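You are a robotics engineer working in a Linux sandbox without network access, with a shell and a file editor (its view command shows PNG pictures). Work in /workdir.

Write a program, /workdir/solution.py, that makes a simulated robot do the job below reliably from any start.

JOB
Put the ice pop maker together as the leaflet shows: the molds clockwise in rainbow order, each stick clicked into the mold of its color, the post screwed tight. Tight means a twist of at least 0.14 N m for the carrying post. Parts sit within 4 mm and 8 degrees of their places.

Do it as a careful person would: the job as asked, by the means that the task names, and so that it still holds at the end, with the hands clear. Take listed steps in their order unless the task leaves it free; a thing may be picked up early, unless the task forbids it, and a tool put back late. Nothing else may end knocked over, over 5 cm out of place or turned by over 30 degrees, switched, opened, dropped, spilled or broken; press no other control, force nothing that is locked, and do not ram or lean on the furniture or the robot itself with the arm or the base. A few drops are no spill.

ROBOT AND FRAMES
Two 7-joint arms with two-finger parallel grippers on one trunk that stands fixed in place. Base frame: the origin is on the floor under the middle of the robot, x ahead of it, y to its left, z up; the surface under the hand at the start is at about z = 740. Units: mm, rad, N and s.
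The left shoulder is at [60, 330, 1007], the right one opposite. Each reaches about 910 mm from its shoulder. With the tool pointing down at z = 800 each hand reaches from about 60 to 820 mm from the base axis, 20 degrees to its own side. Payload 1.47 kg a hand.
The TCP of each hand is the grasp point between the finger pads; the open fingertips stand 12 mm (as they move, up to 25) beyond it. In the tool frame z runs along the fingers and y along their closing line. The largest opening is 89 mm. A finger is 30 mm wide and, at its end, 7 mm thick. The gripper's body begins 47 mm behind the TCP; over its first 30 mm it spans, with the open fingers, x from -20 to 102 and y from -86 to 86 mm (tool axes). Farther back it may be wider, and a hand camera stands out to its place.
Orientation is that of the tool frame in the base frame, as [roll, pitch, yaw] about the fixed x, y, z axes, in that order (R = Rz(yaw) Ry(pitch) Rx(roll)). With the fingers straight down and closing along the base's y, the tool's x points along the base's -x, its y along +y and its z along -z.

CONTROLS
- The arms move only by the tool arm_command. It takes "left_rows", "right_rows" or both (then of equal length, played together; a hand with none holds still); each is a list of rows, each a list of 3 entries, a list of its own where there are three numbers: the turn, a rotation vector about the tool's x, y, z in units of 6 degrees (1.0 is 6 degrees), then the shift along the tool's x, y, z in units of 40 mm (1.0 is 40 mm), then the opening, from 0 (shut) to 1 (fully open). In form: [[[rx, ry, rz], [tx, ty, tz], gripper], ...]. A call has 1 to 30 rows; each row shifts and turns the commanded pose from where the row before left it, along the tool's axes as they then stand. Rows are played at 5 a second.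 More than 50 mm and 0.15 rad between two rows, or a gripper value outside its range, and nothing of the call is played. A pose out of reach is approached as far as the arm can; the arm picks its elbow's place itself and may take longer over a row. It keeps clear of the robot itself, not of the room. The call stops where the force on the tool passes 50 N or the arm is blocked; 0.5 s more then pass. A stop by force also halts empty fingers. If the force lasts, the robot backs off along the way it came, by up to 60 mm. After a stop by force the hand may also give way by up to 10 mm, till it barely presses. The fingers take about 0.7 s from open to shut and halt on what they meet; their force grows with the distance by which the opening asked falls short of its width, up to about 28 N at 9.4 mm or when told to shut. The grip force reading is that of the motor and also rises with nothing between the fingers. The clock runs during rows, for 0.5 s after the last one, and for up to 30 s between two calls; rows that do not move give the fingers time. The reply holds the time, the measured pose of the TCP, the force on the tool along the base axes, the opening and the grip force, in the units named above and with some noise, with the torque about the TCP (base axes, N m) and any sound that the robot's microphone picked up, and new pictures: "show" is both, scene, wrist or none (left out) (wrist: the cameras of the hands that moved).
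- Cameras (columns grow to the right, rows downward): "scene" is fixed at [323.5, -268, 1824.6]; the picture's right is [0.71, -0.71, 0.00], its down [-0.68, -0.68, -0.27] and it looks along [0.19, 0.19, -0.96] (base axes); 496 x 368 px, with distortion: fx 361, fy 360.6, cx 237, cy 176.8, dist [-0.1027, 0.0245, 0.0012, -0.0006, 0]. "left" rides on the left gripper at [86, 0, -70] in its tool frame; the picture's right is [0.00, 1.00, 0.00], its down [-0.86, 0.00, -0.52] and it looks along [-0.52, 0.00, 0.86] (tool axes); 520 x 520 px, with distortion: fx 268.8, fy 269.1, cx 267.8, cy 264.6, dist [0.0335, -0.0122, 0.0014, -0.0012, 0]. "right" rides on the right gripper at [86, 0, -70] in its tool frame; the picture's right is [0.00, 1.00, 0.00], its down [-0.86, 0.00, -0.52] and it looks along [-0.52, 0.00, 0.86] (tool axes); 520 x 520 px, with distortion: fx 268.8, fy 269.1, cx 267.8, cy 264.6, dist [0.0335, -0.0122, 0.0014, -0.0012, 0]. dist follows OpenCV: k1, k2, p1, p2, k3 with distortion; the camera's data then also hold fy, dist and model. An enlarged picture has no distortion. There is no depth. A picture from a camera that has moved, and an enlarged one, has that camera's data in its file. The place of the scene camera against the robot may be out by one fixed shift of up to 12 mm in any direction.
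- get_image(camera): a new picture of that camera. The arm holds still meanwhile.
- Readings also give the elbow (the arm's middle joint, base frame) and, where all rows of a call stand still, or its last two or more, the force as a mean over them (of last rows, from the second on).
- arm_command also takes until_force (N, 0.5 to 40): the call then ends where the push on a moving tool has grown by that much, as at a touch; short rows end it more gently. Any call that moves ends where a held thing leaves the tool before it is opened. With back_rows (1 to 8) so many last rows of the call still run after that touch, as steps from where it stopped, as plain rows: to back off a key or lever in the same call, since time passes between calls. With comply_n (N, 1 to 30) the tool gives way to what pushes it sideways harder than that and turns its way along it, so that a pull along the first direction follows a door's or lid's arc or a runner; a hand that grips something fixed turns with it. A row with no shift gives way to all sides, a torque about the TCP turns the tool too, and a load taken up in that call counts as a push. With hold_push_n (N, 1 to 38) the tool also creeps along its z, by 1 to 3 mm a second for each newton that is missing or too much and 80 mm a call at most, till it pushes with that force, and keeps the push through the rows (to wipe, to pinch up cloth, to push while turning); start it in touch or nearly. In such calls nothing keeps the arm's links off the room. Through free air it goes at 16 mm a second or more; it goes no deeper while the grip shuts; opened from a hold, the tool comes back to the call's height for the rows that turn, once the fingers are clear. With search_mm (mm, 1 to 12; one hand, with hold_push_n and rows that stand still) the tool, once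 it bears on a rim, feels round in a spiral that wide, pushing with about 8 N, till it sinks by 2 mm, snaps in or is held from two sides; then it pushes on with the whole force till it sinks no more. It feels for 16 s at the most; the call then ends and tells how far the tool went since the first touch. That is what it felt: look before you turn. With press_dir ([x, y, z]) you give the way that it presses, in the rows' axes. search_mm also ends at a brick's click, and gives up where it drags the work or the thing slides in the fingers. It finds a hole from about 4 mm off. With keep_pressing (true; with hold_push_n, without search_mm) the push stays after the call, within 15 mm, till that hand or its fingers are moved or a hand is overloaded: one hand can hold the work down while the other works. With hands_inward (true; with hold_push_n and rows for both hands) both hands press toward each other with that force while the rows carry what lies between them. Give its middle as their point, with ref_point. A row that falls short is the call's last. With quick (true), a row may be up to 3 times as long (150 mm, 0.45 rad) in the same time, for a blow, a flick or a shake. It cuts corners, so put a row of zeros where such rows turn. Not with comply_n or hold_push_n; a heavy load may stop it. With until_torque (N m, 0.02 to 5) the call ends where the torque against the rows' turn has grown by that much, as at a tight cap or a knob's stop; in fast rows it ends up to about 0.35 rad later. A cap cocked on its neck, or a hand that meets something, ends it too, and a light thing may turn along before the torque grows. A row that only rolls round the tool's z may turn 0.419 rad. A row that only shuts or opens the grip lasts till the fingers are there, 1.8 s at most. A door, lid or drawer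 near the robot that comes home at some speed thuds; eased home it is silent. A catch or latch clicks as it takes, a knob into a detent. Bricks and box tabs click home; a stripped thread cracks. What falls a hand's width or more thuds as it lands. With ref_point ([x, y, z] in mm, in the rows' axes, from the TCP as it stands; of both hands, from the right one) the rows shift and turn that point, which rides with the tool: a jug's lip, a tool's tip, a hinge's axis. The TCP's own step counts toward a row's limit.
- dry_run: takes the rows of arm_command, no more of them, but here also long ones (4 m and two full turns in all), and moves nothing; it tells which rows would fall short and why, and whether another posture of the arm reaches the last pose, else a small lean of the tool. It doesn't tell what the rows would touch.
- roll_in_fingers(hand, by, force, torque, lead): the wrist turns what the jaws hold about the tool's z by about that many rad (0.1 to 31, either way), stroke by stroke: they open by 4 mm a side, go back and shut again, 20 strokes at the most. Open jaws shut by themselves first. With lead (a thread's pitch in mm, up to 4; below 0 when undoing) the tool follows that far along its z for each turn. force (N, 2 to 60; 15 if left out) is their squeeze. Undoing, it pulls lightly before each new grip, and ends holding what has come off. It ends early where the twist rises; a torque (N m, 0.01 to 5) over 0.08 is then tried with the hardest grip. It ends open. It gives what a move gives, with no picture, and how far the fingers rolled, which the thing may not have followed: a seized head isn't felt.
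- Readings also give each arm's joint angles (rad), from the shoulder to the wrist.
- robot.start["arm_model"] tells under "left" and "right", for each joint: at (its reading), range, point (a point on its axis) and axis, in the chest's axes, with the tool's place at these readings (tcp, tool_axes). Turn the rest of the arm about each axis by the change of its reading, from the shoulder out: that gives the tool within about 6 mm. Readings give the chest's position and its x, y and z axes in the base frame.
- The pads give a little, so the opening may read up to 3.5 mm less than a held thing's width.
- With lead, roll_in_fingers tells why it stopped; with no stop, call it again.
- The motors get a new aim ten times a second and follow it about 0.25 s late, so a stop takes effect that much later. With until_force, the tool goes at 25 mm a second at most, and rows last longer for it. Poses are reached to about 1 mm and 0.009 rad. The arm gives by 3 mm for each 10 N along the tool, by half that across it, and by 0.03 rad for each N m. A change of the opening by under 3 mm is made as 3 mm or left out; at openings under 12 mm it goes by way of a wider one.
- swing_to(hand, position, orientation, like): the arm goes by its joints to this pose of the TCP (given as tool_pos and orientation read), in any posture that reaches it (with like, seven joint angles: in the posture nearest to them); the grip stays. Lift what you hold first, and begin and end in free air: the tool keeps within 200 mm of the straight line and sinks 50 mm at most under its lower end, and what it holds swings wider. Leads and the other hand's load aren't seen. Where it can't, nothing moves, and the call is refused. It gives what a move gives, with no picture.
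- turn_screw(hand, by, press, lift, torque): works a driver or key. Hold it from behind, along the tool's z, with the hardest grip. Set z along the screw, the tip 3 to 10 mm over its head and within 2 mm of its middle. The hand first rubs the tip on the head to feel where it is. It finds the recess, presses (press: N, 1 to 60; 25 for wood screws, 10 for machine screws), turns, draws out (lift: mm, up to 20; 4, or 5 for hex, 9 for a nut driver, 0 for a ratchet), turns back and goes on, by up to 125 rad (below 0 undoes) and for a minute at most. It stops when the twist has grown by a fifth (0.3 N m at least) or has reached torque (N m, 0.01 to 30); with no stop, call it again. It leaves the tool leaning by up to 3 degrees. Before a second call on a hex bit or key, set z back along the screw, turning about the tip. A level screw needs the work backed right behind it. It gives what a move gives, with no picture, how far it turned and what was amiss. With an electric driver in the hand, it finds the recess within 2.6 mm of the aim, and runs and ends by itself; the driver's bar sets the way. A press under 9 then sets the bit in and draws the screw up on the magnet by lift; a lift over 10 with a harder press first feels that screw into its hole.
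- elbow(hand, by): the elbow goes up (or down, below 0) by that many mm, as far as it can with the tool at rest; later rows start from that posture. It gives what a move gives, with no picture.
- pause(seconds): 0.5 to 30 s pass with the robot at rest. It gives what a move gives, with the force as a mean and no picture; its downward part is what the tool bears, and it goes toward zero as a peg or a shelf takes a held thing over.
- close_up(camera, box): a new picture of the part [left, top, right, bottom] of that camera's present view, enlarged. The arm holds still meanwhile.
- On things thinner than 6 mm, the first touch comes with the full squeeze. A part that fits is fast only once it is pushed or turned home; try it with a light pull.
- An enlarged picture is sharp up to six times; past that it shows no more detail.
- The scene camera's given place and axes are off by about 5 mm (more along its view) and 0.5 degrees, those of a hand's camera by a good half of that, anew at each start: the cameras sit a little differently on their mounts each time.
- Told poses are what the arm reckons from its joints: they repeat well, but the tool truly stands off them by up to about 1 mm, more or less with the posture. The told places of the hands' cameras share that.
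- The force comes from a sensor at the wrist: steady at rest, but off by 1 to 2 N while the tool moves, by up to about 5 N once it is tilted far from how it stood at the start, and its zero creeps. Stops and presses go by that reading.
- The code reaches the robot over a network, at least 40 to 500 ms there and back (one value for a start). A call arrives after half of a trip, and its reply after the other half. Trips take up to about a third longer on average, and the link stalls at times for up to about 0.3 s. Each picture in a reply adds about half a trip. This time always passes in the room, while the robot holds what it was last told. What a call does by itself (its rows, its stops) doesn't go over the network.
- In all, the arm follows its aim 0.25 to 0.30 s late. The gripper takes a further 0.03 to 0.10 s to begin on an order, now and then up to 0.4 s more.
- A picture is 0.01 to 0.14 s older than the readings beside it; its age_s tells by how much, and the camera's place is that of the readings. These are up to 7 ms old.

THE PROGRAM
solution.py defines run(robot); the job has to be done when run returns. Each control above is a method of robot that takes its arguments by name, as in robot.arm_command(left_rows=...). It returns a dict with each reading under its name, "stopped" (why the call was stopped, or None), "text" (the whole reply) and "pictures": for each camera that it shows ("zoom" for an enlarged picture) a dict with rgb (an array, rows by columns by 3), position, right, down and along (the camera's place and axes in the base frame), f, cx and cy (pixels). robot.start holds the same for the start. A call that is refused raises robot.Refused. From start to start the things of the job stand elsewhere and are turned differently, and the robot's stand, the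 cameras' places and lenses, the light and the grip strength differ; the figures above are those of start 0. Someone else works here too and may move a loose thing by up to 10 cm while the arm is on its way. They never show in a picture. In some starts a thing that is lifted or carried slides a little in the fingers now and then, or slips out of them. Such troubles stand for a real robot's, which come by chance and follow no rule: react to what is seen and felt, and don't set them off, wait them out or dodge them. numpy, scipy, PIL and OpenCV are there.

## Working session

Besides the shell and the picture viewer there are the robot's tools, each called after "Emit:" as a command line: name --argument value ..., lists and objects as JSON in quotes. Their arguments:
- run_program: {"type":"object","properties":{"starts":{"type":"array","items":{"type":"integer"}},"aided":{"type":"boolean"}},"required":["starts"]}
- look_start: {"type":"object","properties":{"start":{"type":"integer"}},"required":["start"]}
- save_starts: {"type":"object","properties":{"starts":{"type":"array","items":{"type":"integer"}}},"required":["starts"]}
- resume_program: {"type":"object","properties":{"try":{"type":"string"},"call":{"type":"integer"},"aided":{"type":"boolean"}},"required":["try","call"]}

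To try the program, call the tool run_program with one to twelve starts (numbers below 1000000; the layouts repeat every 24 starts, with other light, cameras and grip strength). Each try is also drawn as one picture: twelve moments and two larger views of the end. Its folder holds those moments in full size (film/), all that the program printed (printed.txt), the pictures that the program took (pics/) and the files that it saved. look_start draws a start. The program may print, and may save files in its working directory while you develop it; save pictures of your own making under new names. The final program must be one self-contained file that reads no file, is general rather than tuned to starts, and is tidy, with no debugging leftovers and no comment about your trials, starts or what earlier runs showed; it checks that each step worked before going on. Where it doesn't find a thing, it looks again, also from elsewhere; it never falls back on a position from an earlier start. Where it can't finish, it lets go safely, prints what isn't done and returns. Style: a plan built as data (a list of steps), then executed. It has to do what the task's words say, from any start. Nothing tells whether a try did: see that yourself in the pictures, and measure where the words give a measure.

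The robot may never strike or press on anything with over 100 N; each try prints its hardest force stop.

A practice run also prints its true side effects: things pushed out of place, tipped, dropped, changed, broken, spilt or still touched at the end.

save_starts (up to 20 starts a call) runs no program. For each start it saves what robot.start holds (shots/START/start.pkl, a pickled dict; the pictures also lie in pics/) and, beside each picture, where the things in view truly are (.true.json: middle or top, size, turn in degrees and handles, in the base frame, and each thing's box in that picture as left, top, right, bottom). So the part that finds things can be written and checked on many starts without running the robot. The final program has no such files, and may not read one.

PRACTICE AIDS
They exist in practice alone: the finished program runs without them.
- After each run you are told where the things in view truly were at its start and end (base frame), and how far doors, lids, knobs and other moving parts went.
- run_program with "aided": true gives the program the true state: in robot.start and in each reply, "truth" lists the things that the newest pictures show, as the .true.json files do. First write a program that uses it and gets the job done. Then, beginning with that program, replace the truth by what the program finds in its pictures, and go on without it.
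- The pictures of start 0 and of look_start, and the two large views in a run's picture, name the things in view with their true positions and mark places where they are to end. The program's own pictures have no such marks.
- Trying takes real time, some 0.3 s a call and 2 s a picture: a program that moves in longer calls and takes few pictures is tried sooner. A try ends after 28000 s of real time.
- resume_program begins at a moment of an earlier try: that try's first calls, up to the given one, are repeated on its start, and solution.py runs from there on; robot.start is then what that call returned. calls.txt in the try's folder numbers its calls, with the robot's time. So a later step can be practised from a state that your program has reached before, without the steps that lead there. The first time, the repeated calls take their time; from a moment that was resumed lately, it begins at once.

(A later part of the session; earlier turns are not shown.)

View /workdir/v/x.png

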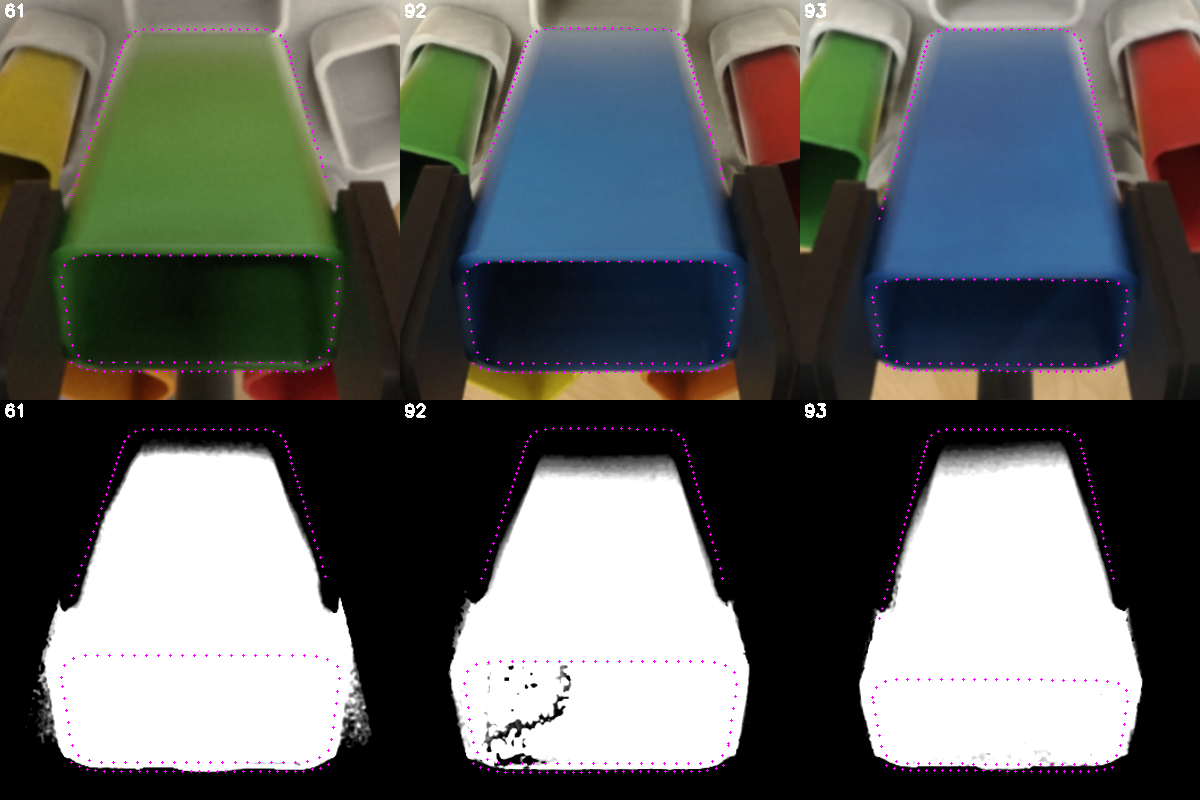

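```bash
cd /workdir; for s in 0 1 2 23; do grep -B5 "caught on its mold" runs/012_start$s/log.txt | head -7 | cut -c1-150; done; grep -h "heard" runs/012_start*/log.txt | sed 's/.*heard//' | tr '\n' ' '; echo; sed -n 8,10p runs/012_start0/log.txt | cut -c1-170;  sed -n 28,32p runs/012_start0/log.txt | cut -c1-170; sed -n 206,218p runs/012_start1/log.txt | cut -c1-170; grep -h "seat .*False" runs/012_start*/log.txt | cut -c1-150
```

```text
[1074 #544] stand True [132] [-0.4 -1.   0. ] [0.  0.  0.5] err [-0.2  0.5  0.3] tilt 0/0
[1076 #546] grip left [133] gap 20.1 score  0.65 moved [ 0.3 -1.3  1.4] [-0.1 -0.2  0.1] err [0.  0.1 0.1] tilt 0/1
[1076 #546] stand True [133] [0.1 0.4 0. ] [-0.  0. -0.] err [0.1 0.3 0.3] tilt 0/0
[1081 #548] stopped arm_command stopped in row 7 (left hand): touch
[1081 #548] lowered 6.0 [ 0.7 -0.2  1.9]
[1081 #548] TROUBLE click the orange stick into its mold: the orange stick caught on its mold
[1103 #630] stand True [145] [ 0.3  0.3 -0. ] [ 0. -0.  0.] err [-0.2 -0.4 -2.6] tilt 0/0
[1105 #632] grip left [146] gap 20.2 score  0.62 moved [ 0.2  0.6 -0.3] [ 0.  -0.2  0.1] err [-0.8 -0.2 -1. ] tilt 0/5
[1105 #632] stand True [146] [ 0.2 -0.5  0. ] [ 0. -0. -0.] err [-0.7 -0.7 -2.6] tilt 0/0
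[1109 #634] stopped arm_command stopped in row 8 (left hand): touch
[1109 #634] lowered 4.8 [-0.1  0.   1.2]
[1109 #634] TROUBLE click the green stick into its mold: the green stick caught on its mold
--
: snap [-2.4 -1.3 15.1] : snap [-1.9 -0.3 16. ] : snap [-1.1 -1.9 17.8] : snap [-2.5 -0.5 26.1] : snap [-0.2  1.9 26.1] : snap [-2.5  1.6 22.1] : snap [-5.1  2.1 28. ] : snap [-0.3  3.8 26.4] : snap [-0.6 -1.1 22.5] : snap [-3.  -0.8 26.7] : snap [-1.8 -3.3 25.2] : snap [-0.4 -1.  22.7] : snap [-2.   1.4 22.8] : snap [-2.7  2.8 22.6] : snap [-0.4  1.1 15.9] 
[ 116 #38] stand True [16] [ 0.4  0.6 -0. ] [ 0.   0.  -0.5] err [ 0.5 -0.6  0.7] tilt 0/0
[ 120 #39] hold left w50 play7 cost0.2 z27 lean0 [-0. -0. -1.]
[ 135 #46] TROUBLE screw the post tight: the left hand missed the stand
[ 266 #112] grip right [38, 39] gap 13.6 score  0.56 moved [-0.2  0.2 -0.1] [ 0.9  0.2 -0. ] err [-0.7 -1.1  0.5] tilt 52/51
[ 280 #120] grip left [40, 41] gap 31.9 score  0.63 moved [-0.  -1.7  0.2] [-1.2  0.1  0. ] err [0.3 0.2 0.3] tilt 51/51
[ 293 #124] stand True [42] [-0.   0.2  0. ] [ 0.  0. -0.] err [ 0.6 -0.5  0.2] tilt 0/0
[ 293 #124] hold right w50 play7 cost1.7 z27 lean42 [ 0.1  0.7 -0.7]
[ 300 #127] TROUBLE screw the post tight: the stand has been moved
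[ 964 #556] seat yellow stick True [125] 0.72 [-0.1  0.5  2.3] [-0.4  0.2 -0.5] err [-0.9 -0.7 -3.2] tilt 0/0
[ 971 #562] located green stick err [-0.2  0.4  1.4] tilt 90/90 ['126:0.89', '127:0.89']
[ 971 #562] pick green stick right w12 play7 cost2.5 z6 lean90 tilt 0
[ 985 #569] grip right [129] gap 13.3 score  0.71 moved [0.9 0.  0.2] [-0.3 -0.8 -0.8] err [-0.1  0.2  0.9] tilt 90/89
[ 985 #569] pass right w14 play7 cost0.9 z-31 lean150 [ 430.3 -120.7  859.2]
[ 993 #575] grip right [130, 131] gap 8.3 score  0.35 moved [-0.1  0.9  0.3] [-0.3 -1.3  1. ] err [-0.2 -5.6  5.4] tilt 170/145
[1005 #580] TROUBLE click the green stick into its mold: the left hand missed the green stick
[1013 #585] stand True [132] [0.4 0.5 0. ] [ 0.  -0.   0.1] err [-0.2 -1.1 -2.6] tilt 0/0
[1013 #586] grip right [133] gap 8.3 score FAIL 0.06 moved [0. 0. 0.] [ 0.  0. -0.] err [-4.5 -0.7  6.1] tilt 90/64
[1013 #586] pass right w14 play7 cost1.4 z-31 lean150 [ 430.3 -121.4  859.2]
[1025 #591] grip right [134, 135] gap 8.3 score FAIL 0.16 moved [0. 0. 0.] [ 0.  0. -0.] err [-0.2 -5.6  5.2] tilt 170/144
[1025 #591] TROUBLE click the green stick into its mold: the green stick is not seen in the right hand
[1034 #593] PUT DOWN green stick
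[1654 #885] seat red mold False [175, 176] 0.65 [-2.8  4.6  3.9] [-1.7  0.1  1.4] err [ 0.8 -0.8  0.4] tilt 0/0
[1654 #885] seat green mold False [175, 176] 0.27 [1.1 2.3 0.2] [ 0.1 -0.1 -1.2] err [-0.1  0.1  0.3] tilt 0/0
[1654 #885] seat yellow stick False [175, 176] 0.81 [1.  0.4 4. ] [ 2.1  0.3 -0.3] err [-0.2 -0.9 -0.2] tilt 0/0
[2749 #1420] seat yellow mold False [380, 381] 0.22 [ 1.2 -0.7 -1.7] [ 1.   0.2 -1.9] err [ 85.6 304.3  34.5] tilt 0/86
[1131 #647] seat red mold False [147, 148] 0.23 [-0.1 -0.  -0. ] [0.  0.4 0. ] err [-0.6  1.2 -2.8] tilt 0/0
[1131 #647] seat yellow mold False [147, 148] 0.64 [-3.3 -2.5  1.3] [ 1.6 -0.9 -0.1] err [-0.7  0.5 -2.7] tilt 0/0
[1832 #1156] seat red stick False [220, 221] 0.00 [-0. -0. -0.] [ 0. -0. -0.] err [227.6 224.   64. ] tilt 0/86
[1832 #1156] seat yellow stick False [220, 221] 0.63 [1.8 1.2 3.9] [-0.   0.2 -0. ] err [-0.4  0.2 -3. ] tilt 0/0
[2044 #1171] seat red mold False [243, 244] 0.27 [1.2 0.2 0.1] [ 0.4 -0.2 -0.3] err [ 0.8 -0.2  0.1] tilt 0/0
[1291 #656] seat green stick False [173, 174] 0.80 [-0.1  0.1  3.7] [-1.4 -0.7 -0.8] err [-1.5 -0.9 -0.5] tilt 0/0
[1633 #890] seat yellow mold False [222, 223] 0.28 [ 1.1  0.4 -0.1] [-0.5  0.6  0.4] err [-0.5 -0.8 -0.4] tilt 0/0
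[1633 #890] seat green mold False [222, 223] 0.29 [-3.5  4.4 -4.1] [-1.5 -2.1 -0.7] err [100.  159.6  33.9] tilt 0/86
[1633 #890] seat yellow stick False [222, 223] 0.80 [ 2.  -0.6  3.5] [-0.1  0.8 -1.1] err [-0.4 -1.  -0.9] tilt 0/0
```

```bash
cd /workdir && wc -l dev/src/* && cat dev/build.sh && cat dev/main_full.py && cat dev/debug.py
```

```text
  137 dev/src/00_head.py
  117 dev/src/10_robot.py
   71 dev/src/20_shapes.py
  393 dev/src/30_vision.py
  222 dev/src/40_motion.py
  182 dev/src/50_finding.py
  249 dev/src/60_grips.py
  295 dev/src/70_job.py
   45 dev/src/80_plan.py
 1711 total
#!/bin/bash
# build.sh final | build.sh <extra files...>
cd /workdir
if [ "$1" = final ]; then cat dev/src/*.py > solution.py; else cat dev/src/*.py dev/debug.py "$@" > solution.py; fi
python3 -m py_compile solution.py && wc -l solution.py
_run, _Job, _print = run, Job, print
def print(*a):
    log('TROUBLE', *a); snapshot(DBG['job'], a[0]); _print('[%d #%d]' % (DBG['t'], DBG['n']), *a)
def Job(robot):
    DBG['job'] = _Job(robot); return DBG['job']
def _survey(s, r, pre):
    log('survey', '; '.join('%s %s' % (p.name, terr(p)[4:]) for p in s.parts))
wrap(Finder, 'survey', _survey)
for _name in ('find_stand', 'find_leaflet', 'find_boards', 'find_table'):
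    def _w(f, name):
        def g(*a):
            r = f(*a)
            log(name, r if name == 'find_table' else ['%.2f %s' % (s, T[:2, 3]) for s, T in (r if name == 'find_boards' else [r])]); return r
        return g
    globals()[_name] = _w(globals()[_name], _name)
_glide = Bench.glide
def glide(self, hand, T, *a, **k):
    r = _glide(self, hand, T, *a, **k)
    if 'heard' in r['text']: log(r['text'][r['text'].index('heard'):].split('\n')[0], hand.force)
    return r
Bench.glide = glide
def run(robot):
    try: _run(robot)
    except Exception: _print(traceback.format_exc()[-900:]); log(traceback.format_exc()[-1500:])
    dump(DBG['job']); open('log.txt', 'w').write('\n'.join(DBG['log']) + '\n')


# ================= development only
import pickle, time, traceback
np.set_printoptions(precision=1, suppress=True, linewidth=200)
DBG = dict(views=[], truth={}, t=0.0, events=[], n=0)
DBG['log'] = []
def log(*a): DBG['log'].append(' '.join(str(x) for x in ('[%4.0f #%d]' % (DBG['t'], DBG['n']),) + a))
_call = Bench.call
def call(self, control, **a):
    DBG['n'] += 1
    try: r = _call(self, control, **a)
    except self.robot.Refused as e:
        log('REFUSED', control, str(e)[:200]); raise
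    DBG['t'] = r.get('time', DBG['t'])
    if r.get('truth'):
        DBG['now'] = {t['name']: t for t in r['truth']}; DBG['truth'].update(DBG['now'])
    if r.get('pictures'): DBG['pic'] = list(r['pictures'].values())[0]
    if r.get('stopped'): log('stopped', control, r['stopped'].replace('the force on the tool changed by as much as was asked; the commanded pose now lies on the row\'s line, as far along as the tool got', 'touch'))
    DBG['reply'] = r
    return r
Bench.call = call
_look = Bench.look
def look(self, hand, focus=None):
    v = _look(self, hand, focus); v.id = len(DBG['views'])
    pic = dict(DBG['pic']); pic['rgb'] = cv2.imencode('.jpg', np.asarray(pic['rgb']), [cv2.IMWRITE_JPEG_QUALITY, 97, cv2.IMWRITE_JPEG_SAMPLING_FACTOR, cv2.IMWRITE_JPEG_SAMPLING_FACTOR_444])[1].tobytes()
    DBG['views'].append(dict(hand=hand.name, pic=pic, blind=(v.blind.poses, v.blind.halves), truth=DBG.get('now'), call=DBG['n'], tool=hand.pose,
                             things={t.name: t.pose for t in [self.stand] + self.parts}))
    return v
Bench.look = look
def tname(t): return {'stand': 'ice pop stand', 'post': 'carrying post'}.get(t.name, t.name)
def terr(t, T=None):
    T = t.pose if T is None else T
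    r = DBG['truth'].get(tname(t))
    if r is None or T is None: return '-'
    c = T[:3, 3] + (T[:3, 2] * 17 if t.name == 'stand' else 0)
    return 'err %s tilt %.0f/%d' % (c - r['centre'], np.degrees(np.arccos(np.clip(T[2, 2], -1, 1))), r['tilt'])
def state(b):
    B = lambda x: (x.poses, x.halves)
    return dict(things={t.name: t.pose for t in [b.stand] + b.parts}, eyes={h.name: (h.eye.mount, h.eye.white) for h in b.hands},
                boxes={k: B(getattr(b, k)) for k in ('walls', 'plates', 'troughs', 'leaflet', 'cloth')},
                start={k: v for k, v in b.robot.start.items() if k != 'pictures'})
def dump(b):
    pickle.dump(dict(state(b), views=DBG['views'], truth=DBG['truth'], events=DBG['events']), open('data.pkl', 'wb'))
def desc(g): return 'w%.0f play%.0f cost%.1f z%.0f lean%.0f' % (g.width, g.play, g.cost, (g.tool @ shift(z=tip_reach(g.width) - 10))[2, 3], np.degrees(np.arccos(np.clip(-g.tool[2, 2], -1, 1))))
def delta(A, B):
    D = inv(A) @ B
    return '%s %s' % (D[:3, 3], np.degrees(Rot.from_matrix(D[:3, :3]).as_rotvec()))
def wrap(cls, name, after, before=None):
    f = getattr(cls, name)
    def g(self, *a, **k):
        pre = before(self, *a, **k) if before else None
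        r = f(self, *a, **k)
        after(self, r, pre, *a, **k)
        return r
    setattr(cls, name, g)
wrap(Finder, 'locate', lambda s, r, pre, p: log('located', p.name, terr(p), ['%d:%.2f' % (v.id, s.shown(p, v)) for v in r]))
wrap(Planner, 'choose_pick', lambda s, r, pre, p: log('pick', p.name, r[0].name, desc(r[1]), 'tilt %.0f' % np.degrees(np.arccos(-(p.pose @ r[1].tool)[2, 2]))))
wrap(Finder, 'measure_grip', lambda s, r, pre, h, V: log('grip', h.name, [v.id for v in V], 'gap', h.gap, 'score %s %.2f' % ('' if r else 'FAIL', support(V, h.held.shape, h.held.cue, h.held.pose, s.screens(h.held))), 'moved', delta(inv(pre) @ shift(z=0), inv(h.grip)), terr(h.held)), lambda s, h, V: h.grip)
wrap(Finder, 'follow_stand', lambda s, r, pre, V: log('stand', r, [v.id for v in V], delta(pre, s.stand.pose), terr(s.stand)), lambda s, V: s.stand.pose)
wrap(Job, 'pass_on', lambda *a: None, lambda s, h, g, H: log('pass', h.name, desc(g), H[:3, 3]))
def _cs(s, r, pre, p, V):
    place = s.stand.pose @ p.seat
    T = refine(V, p.shape, p.cue, place, s.screens(p), (6, 4, 2, 1.5), (4, 4, 4, 0.06, 0.06, 0.001 if p is s.post else 0.1))
    log('seat', p.name, r, [v.id for v in V], '%.2f' % support(V, p.shape, p.cue, T, s.screens(p)), delta(place, T), terr(p, place))
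wrap(Finder, 'check_seat', _cs)
wrap(Job, 'slide_stand', lambda s, r, pre, h, hd, g, m: r and log('slid', h.name, hd.name, desc(g), delta(pre, s.stand.pose)), lambda s, *a: s.stand.pose)
wrap(Job, 'lower', lambda s, r, pre, h, *a: log('lowered', '%.1f' % r, h.force))
wrap(Job, 'put_down', lambda *a: None, lambda s, h: log('PUT DOWN', h.held.name))
wrap(Job, 'take', lambda *a: None, lambda s, h, t, g: log('hold', h.name, desc(g), (t.pose @ g.tool)[:3, 2]) if t is s.stand else None)
def snapshot(b, why):
    DBG['events'].append(dict(why=str(why), call=DBG['n'], things={t.name: (t.pose, t.seated) for t in [b.stand] + b.parts},
                              hands={h.name: dict(joints=h.joints, gap=h.gap, pose=h.pose, grip=h.grip, width=h.width, held=h.held and h.held.name) for h in b.hands}))
_go = Bench.go
def go(self, hand, T):
    DBG['goal'] = (hand.name, T)
    try: _go(self, hand, T)
    except Trouble as e:
        if 'no clear way' in str(e): snapshot(self, 'go'); DBG['events'][-1]['goal'] = (hand.name, T)
        raise
Bench.go = go
```

```bash
cd /workdir && cat dev/src/00_head* dev/src/10_robot* dev/src/20_shapes*
```

```text
"""Puts the ice pop maker together in the leaflet's order: post, molds, sticks.

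Known shapes are fitted to the hand cameras' pictures to find every part. A part that lies is
picked from above and passed to the other hand, which takes it by its top and sets it in.
Lengths are in mm, angles in rad and forces in N; poses are 4 x 4 matrices.
"""
import itertools

import cv2
import numpy as np
from scipy.spatial.transform import Rotation as Rot

HANDS = ('left', 'right')
RAINBOW = ('red', 'orange', 'yellow', 'green', 'blue')
TABLE_Z = 740.0
UP = np.array([0.0, 0.0, 1.0])


class Trouble(Exception):
    """A step did not go as it should."""


# ---------------------------------------------------------------- poses and boxes

def pose(R=None, t=(0, 0, 0)):
    T = np.eye(4)
    T[:3, 3] = t
    if R is not None:
        T[:3, :3] = R
    return T


def shift(x=0.0, y=0.0, z=0.0):
    return pose(t=(x, y, z))


def turn(axis, angle):
    """A pure rotation about 'x', 'y' or 'z'."""
    T, (i, j) = np.eye(4), {'x': (1, 2), 'y': (2, 0), 'z': (0, 1)}[axis]
    T[i, i] = T[j, j] = np.cos(angle)
    T[j, i] = np.sin(angle)
    T[i, j] = -T[j, i]
    return T


def placed(T, points):
    return np.asarray(points) @ T[:3, :3].T + T[:3, 3]


def unit(v):
    return np.asarray(v, float) / np.linalg.norm(v, axis=-1, keepdims=True)


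def frame(z, x, t=(0, 0, 0)):
    """The pose with this z axis and an x axis as near to the given one as can be."""
    z = unit(z)
    y = unit(np.cross(z, x))
    return pose(np.column_stack([np.cross(y, z), y, z]), t)


def yaw_of(T):
    return np.arctan2(T[1, 0], T[0, 0])


def apart(A, B):
    """Distance and angle between two poses."""
    cos = (np.trace(A[:3, :3].T @ B[:3, :3]) - 1) / 2
    return np.linalg.norm(A[:3, 3] - B[:3, 3]), np.arccos(np.clip(cos, -1, 1))


def between(A, B, share):
    """The pose that lies this share of the straight way from A to B."""
    spin = Rot.from_matrix(A[:3, :3].T @ B[:3, :3]).as_rotvec()
    return pose(A[:3, :3] @ Rot.from_rotvec(share * spin).as_matrix(), A[:3, 3] + share * (B - A)[:3, 3])


inv = np.linalg.inv
DOWN = turn('y', np.pi)


class Boxes:
    """Oriented boxes: poses (..., n, 4, 4) and half sizes (n, 3)."""

    def __init__(self, poses=(), halves=()):
        self.halves = np.reshape(halves, (-1, 3)).astype(float)
        self.poses = np.asarray(poses, float) if len(self.halves) else np.zeros((0, 4, 4))

    @staticmethod
    def spanning(*spans):
        """Boxes along the axes, each given as (x0, x1, y0, y1, z0, z1)."""
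        ends = np.reshape(spans, (-1, 3, 2))
        return Boxes([pose(t=e.mean(1)) for e in ends], np.abs(ends[..., 1] - ends[..., 0]) / 2)

    def __add__(self, other):
        return Boxes(np.concatenate([self.poses, other.poses], -3), np.vstack([self.halves, other.halves]))

    def at(self, T):
        """The boxes carried by one pose, or by each of many."""
        return Boxes(np.asarray(T)[..., None, :, :] @ self.poses, self.halves)

    def grown(self, margin):
        return Boxes(self.poses, np.maximum(self.halves + margin, 0.1))

    def gap(self, other, enough=30.0):
        """For each placing of these boxes the gap to the other ones, at most `enough`."""
        A = self.poses.reshape(-1, len(self.halves), 4, 4)
        gaps = np.full(len(A), float(enough))
        for B, b in zip(other.poses, other.halves):
            centres = (A[..., :3, 3] - B[:3, 3]) @ B[:3, :3]
            rough = np.linalg.norm(np.maximum(np.abs(centres) - b, 0), axis=-1)
            i, j = np.nonzero(rough - np.linalg.norm(self.halves, axis=1) < enough)
            if not len(i):
                continue
            t, a, edges = centres[i, j], self.halves[j], A[i, j, :3, :3].transpose(0, 2, 1) @ B[:3, :3]
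            mixed = np.cross(edges[:, :, None], np.eye(3)).reshape(-1, 9, 3)
            axes = np.concatenate([edges, np.broadcast_to(np.eye(3), edges.shape), mixed], 1)
            size = np.linalg.norm(axes, axis=2)
            room = (np.abs(axes @ t[..., None]) - np.abs(axes @ edges.transpose(0, 2, 1)) @ a[..., None])[..., 0]
            room = np.where(size > 1e-3, (room - np.abs(axes) @ b) / np.maximum(size, 1e-3), -1e3)
            np.minimum.at(gaps, i, room.max(1))
        return gaps

    def hide(self, eye, points):
        """Which points are behind a box, seen from the eye."""
        R, t = self.poses[:, :3, :3], self.poses[:, :3, 3]
        origin = (eye - t)[:, None] @ R
        rays = (points - eye) @ R + 1e-9
        a, b = (-self.halves[:, None] - origin) / rays, (self.halves[:, None] - origin) / rays
        enter, leave = np.minimum(a, b).max(2), np.maximum(a, b).min(2)
        return ((enter < leave) & (enter < 1) & (leave > 0)).any(0)


def disc(radius, z0, z1, count=4):
    """Crossed boxes that together cover a disc."""
    half = np.pi / 2 / count
    slab = Boxes.spanning((-radius, radius, -radius * np.tan(half), radius * np.tan(half), z0, z1))
    return sum((slab.at(turn('z', 2 * half * k)) for k in range(count)), Boxes())


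# ---------------------------------------------------------------- the robot's shape and reach

FULL_GAP = 89.0
CAMERA = frame((-0.517, 0, 0.856), (0, 1, 0), (86, 0, -70))


def tip_reach(gap):
    """How far the fingertips stand beyond the TCP at this opening."""
    return np.sqrt(55 ** 2 - (gap / 2 - 9) ** 2) - 30


def finger_boxes(gap):
    y, tip = gap / 2, tip_reach(gap)
    finger = Boxes.spanning((-16, 16, y, y + 7, tip - 41, tip), (-8, 8, y, y + 13, tip - 41, tip - 10),
                            (-15, 15, y + 1, y + 15.5, -47, tip - 40))
    finger += Boxes([shift(0, y + 20, tip - 54) @ turn('x', -0.8)], [(10, 15, 7)])
    knuckle = np.interp(gap, (0, 18, 44, 89), (51, 60, 70, 86)), np.interp(gap, (0, 18, 44, 89), (-35, -36, -43, -50))
    finger += Boxes.spanning((-7, 7, y + 20, knuckle[0], -85, knuckle[1]))
    return finger + finger.at(turn('z', np.pi))


BODY = (Boxes.spanning((-21, 27, -56, 56, -82, -44), (-34, 36, -52, 52, -150, -82), (-40, 40, -46, 46, -190, -150),
                       (-58, -30, -24, 24, -120, -81))
        + Boxes([CAMERA @ shift(z=-13), shift(60, 0, -108) @ turn('y', -0.58)], [(15, 15, 14), (30, 5, 5)]))


def gripper_boxes(gap):
    return finger_boxes(gap) + BODY


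def own_screens(gap):
    """The parts of a gripper that are in its own camera's way."""
    return (finger_boxes(gap) + Boxes(BODY.poses[:2], BODY.halves[:2])).grown(1.5)


def axis_turns(axis, angles):
    """Rotation matrices about one axis for an array of angles."""
    k = np.array([[0, -axis[2], axis[1]], [axis[2], 0, -axis[0]], [-axis[1], axis[0], 0]])
    a = angles[:, None, None]
    return np.eye(3) + np.sin(a) * k + (1 - np.cos(a)) * (k @ k)


class Chain:
    """Kinematics of one arm, from the model that the robot tells."""

    def __init__(self, start, hand):
        model = start['arm_model'][hand]
        chest = pose(np.array(start['chest axes'], float).T, start['chest position'])
        self.zero = np.array(model['at'], float)
        self.low, self.high = np.array(model['range'], float).T
        self.points = placed(chest, model['point'])
        self.axes = np.array([unit(chest[:3, :3] @ a) for a in model['axis']])
        self.tool = chest @ frame(model['tool_axes'][2], model['tool_axes'][0], model['tcp'])
        self.shoulder = self.points[1]

    def forward(self, q):
        """For postures (n, 7): the tool's poses, a point on each joint's axis, and these axes."""
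        q = np.atleast_2d(q)
        T = np.tile(np.eye(4), (len(q), 1, 1))
        points, axes = [], []
        for i, (point, axis) in enumerate(zip(self.points, self.axes)):
            points.append(T[:, :3, :3] @ point + T[:, :3, 3])
            axes.append(T[:, :3, :3] @ axis)
            T[:, :3, :3] = T[:, :3, :3] @ axis_turns(axis, q[:, i] - self.zero[i])
            T[:, :3, 3] = points[-1] - T[:, :3, :3] @ point
        return T @ self.tool, np.stack(points, 1), np.stack(axes, 1)

    def solve(self, T, swivel):
        """Postures with the given third joint angle, and whether they reach the poses with room to spare."""
        p, z = T[:, :3, 3], T[:, :3, 2]
        wrist = p - 240 * z - self.shoulder
        q = np.tile([0, 0.2, swivel, 1.5, 0, 1.2, 0], (len(T), 1))
        q[:, 0] = np.arctan2(wrist[:, 1], wrist[:, 0]) * np.sign(self.axes[0, 2]) - 0.7 * swivel
        free = [0, 1, 3, 4, 5]
        for _ in range(16):
            tool, points, axes = self.forward(q)
            miss = np.hstack([p - tool[:, :3, 3], 250 * (z - tool[:, :3, 2])])
            J = np.concatenate([np.cross(axes, tool[:, None, :3, 3] - points),
                                250 * np.cross(axes, tool[:, None, :3, 2])], 2)[:, free]
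            step = np.linalg.solve(J @ J.transpose(0, 2, 1) + 200 * np.eye(5), J @ miss[..., None])[..., 0]
            q[:, free] += step / np.maximum(1, np.abs(step).max(1, keepdims=True) / 0.4)
            q[:, 3] = np.clip(q[:, 3], 0.4, 2.9)
        tool, _, axes = self.forward(q)
        x, wanted = tool[:, :3, 0], T[:, :3, 0]
        q[:, 6] = np.arctan2((np.cross(x, wanted) * axes[:, 6]).sum(1), (x * wanted).sum(1))
        ok = (np.linalg.norm(p - tool[:, :3, 3], axis=1) < 1.5) & (np.linalg.norm(z - tool[:, :3, 2], axis=1) < 0.01)
        ok &= ((q > self.low + 0.12) & (q < self.high - 0.12)).all(1) & (q[:, 3] > 0.62) & (q[:, 3] < 2.7)
        return q, ok & (np.abs(q[:, 4]) < 1.7) & (q[:, 5] > 0.3)

    def inverse(self, T):
        """Elbow-up postures for poses; the elbow swings aside only where the wrist's roll needs it."""
        T = np.reshape(T, (-1, 4, 4))
        q, ok = self.solve(T, 0.0)
        for swivel in (0.4, -0.4, 0.8, -0.8):
            again = np.nonzero(~ok & (np.abs(q[:, 6]) > 2.8))[0]
            if len(again):
                other, good = self.solve(T[again], swivel)
                q[again[good]], ok[again[good]] = other[good], True
        return q, ok

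    def links(self, q):
        """Boxes round the upper arm, the forearm and the wrist, for postures (n, 7)."""
        _, points, axes = self.forward(q)
        wrist = points[:, 6] + axes[:, 6] * ((points[:, 5] - points[:, 6]) * axes[:, 6]).sum(1)[:, None]
        parts = ((points[:, 1], points[:, 3], axes[:, 1], (75, 60, 195)),
                 (points[:, 3], points[:, 5], axes[:, 3], (75, 55, 215)),
                 (points[:, 5], wrist, axes[:, 5], (65, 50, 82)),
                 (wrist, points[:, 6], axes[:, 5], (42, 42, 75)))
        poses = np.tile(np.eye(4), (len(points), len(parts), 1, 1))
        for k, (a, b, side, _) in enumerate(parts):
            z = (b - a) / np.linalg.norm(b - a, axis=1, keepdims=True)
            y = np.cross(z, side)
            y /= np.linalg.norm(y, axis=1, keepdims=True)
            poses[:, k, :3] = np.stack([np.cross(y, z), y, z, (a + b) / 2], 2)
        return Boxes(poses, [part[3] for part in parts])


# ---------------------------------------------------------------- the shapes of the things

def rounded(a, b, r, z):
    """The outline of a rounded rectangle with half sizes a and b, at height z."""
    angles = (np.arange(4)[:, None] + np.linspace(0, 1, 4)).ravel() * np.pi / 2
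    signs = np.repeat([(1, 1), (-1, 1), (-1, -1), (1, -1)], 4, axis=0)
    xy = signs * (a - r, b - r) + r * np.column_stack([np.cos(angles), np.sin(angles)])
    return np.column_stack([xy, np.full(len(xy), z)])


def circle(r, z, count=20):
    angles = np.arange(count) * 2 * np.pi / count
    return np.column_stack([r * np.cos(angles), r * np.sin(angles), np.full(count, z)])


def tongue(root, width, thick, z0, z1, r):
    """A flat bar from z0 to a rounded end at z1; widths are half sizes."""
    side = [(root, z0)] + [(width - r + r * np.cos(a), z1 - np.sign(z1 - z0) * r * (1 - np.sin(a)))
                           for a in np.linspace(0, np.pi / 2, 4)]
    return np.array([(i * x, j * thick, z) for x, z in side for i in (1, -1) for j in (1, -1)])


def around(a, b, z0, z1):
    return Boxes.spanning((-a, a, -b, b, z0, z1))


class Shape:
    """solids: convex bodies that make the outline; rims: (ring, +1 if brighter inside, else -1);
    boxes: the room it takes; screens: its own parts that may hide its edges; rests: the ways it can lie;
    sinks: how many of its solids are hidden when it stands in a slot of the rack."""

    def __init__(self, solids, boxes, rims=(), screens=Boxes(), rests=(), sinks=0):
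        self.solids = [np.vstack(rings) for rings in solids]
        self.points = np.vstack(self.solids)
        self.boxes, self.rims, self.screens, self.sinks = boxes, rims, screens, sinks
        self.rests = [turn('x', np.radians(tilt)) @ turn('z', np.radians(spin)) for tilt, spin in rests]
        self.middle = (self.points.min(0) + self.points.max(0)) / 2
        self.span = 2 * np.linalg.norm(self.points - self.middle, axis=1).max()


POCKETS = [turn('z', -k * 2 * np.pi / 5) @ shift(y=59) for k in range(5)]
POCKET_FLOOR, POCKET_TOP, BOSS_TOP, STUD_TOP = 8.0, 34.0, 20.0, 32.0
STICK_IN_MOLD = shift(z=34.5)
POCKET_BOXES = sum((around(25.2, 16.2, POCKET_FLOOR, POCKET_TOP).at(p) for p in POCKETS), Boxes())
STAND = Shape([[circle(87, 2, 72), circle(87, POCKET_FLOOR, 72)]],
              disc(87, 0, POCKET_FLOOR, 6) + POCKET_BOXES + around(11, 11, POCKET_FLOOR, STUD_TOP),
              rims=[(placed(p, rounded(a, b, r, POCKET_TOP - 0.3)), sign) for p in POCKETS
                    for a, b, r, sign in ((25.25, 16.25, 7, 1), (22.7, 13.7, 5.6, -1))],
              screens=POCKET_BOXES.grown(-1))
MOLD = Shape([[rounded(23, 14, 6.5, 40), rounded(20, 10.7, 5.5, -38), rounded(18.5, 9.2, 4, -40)]],
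             around(23, 14, 10, 40) + around(22, 13, -15, 10) + around(21, 11.8, -40, -15),
             rims=[(rounded(20.8, 11.8, 4.5, 40), -1)],
             rests=((0, 0), (180, 0), (87.6, 0), (87.8, 90)))
STICK = Shape([[tongue(7, 7, 1.5, 0, -49.5, 6)], [rounded(19.2, 9.8, 3, -0.5), rounded(19.2, 9.8, 3, 5.5)],
               [rounded(25, 16, 8, 5.5), rounded(25.6, 16.6, 8.5, 13)], [tongue(8, 10.4, 4.7, 5.5, 49.5, 8)]],
              around(7, 1.5, -49.5, 0) + around(19.2, 9.8, -0.5, 5.5) + around(25.5, 12, 5.5, 13)
              + around(21, 16.5, 5.5, 13) + around(10, 5, 13, 49),
              rests=((90, 0), (110, 0), (70, 0), (45, 0), (0, 0), (90, 90), (120, 90), (60, 90)), sinks=2)
POST = Shape([[circle(10.7, -74), circle(10.7, -59), circle(7, -45)], [circle(6.9, -45), circle(6.9, 50)],
              [circle(8, 50), circle(15.8, 54), circle(15.8, 69.5), circle(12.5, 74)]],
             disc(10.5, -74, -52, 2) + disc(7, -52, 52, 3) + disc(16, 52, 74, 3),
             rests=((86, 0),))
TROUGHS = around(104, 15.7, 9, 69).at(shift(y=50)) + around(104, 15.7, 9, 69).at(shift(y=-50))
PLATE = [rounded(120, 100, 10, 2), rounded(120, 100, 10, 9)]
BOARD = Shape([PLATE], around(120, 100, 0, 9))
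RACK = Shape([PLATE], around(120, 100, 0, 9) + TROUGHS, screens=TROUGHS.grown(-1),
             rims=[(rounded(100, 11.6, 0.5, 69) + (0, y, 0), -1) for y in (50, -50)])
LEAFLET = Shape([[np.array([(x, y, z) for x, z in ((0, 1), (1, 0), (142, 265), (143, 264)) for y in (-210, 210)])]],
                Boxes([turn('y', 0.492) @ shift(40, 0, 150)], [(40, 210, 150)]) + Boxes.spanning((0, 195, -210, 210, 0, 4)))
```

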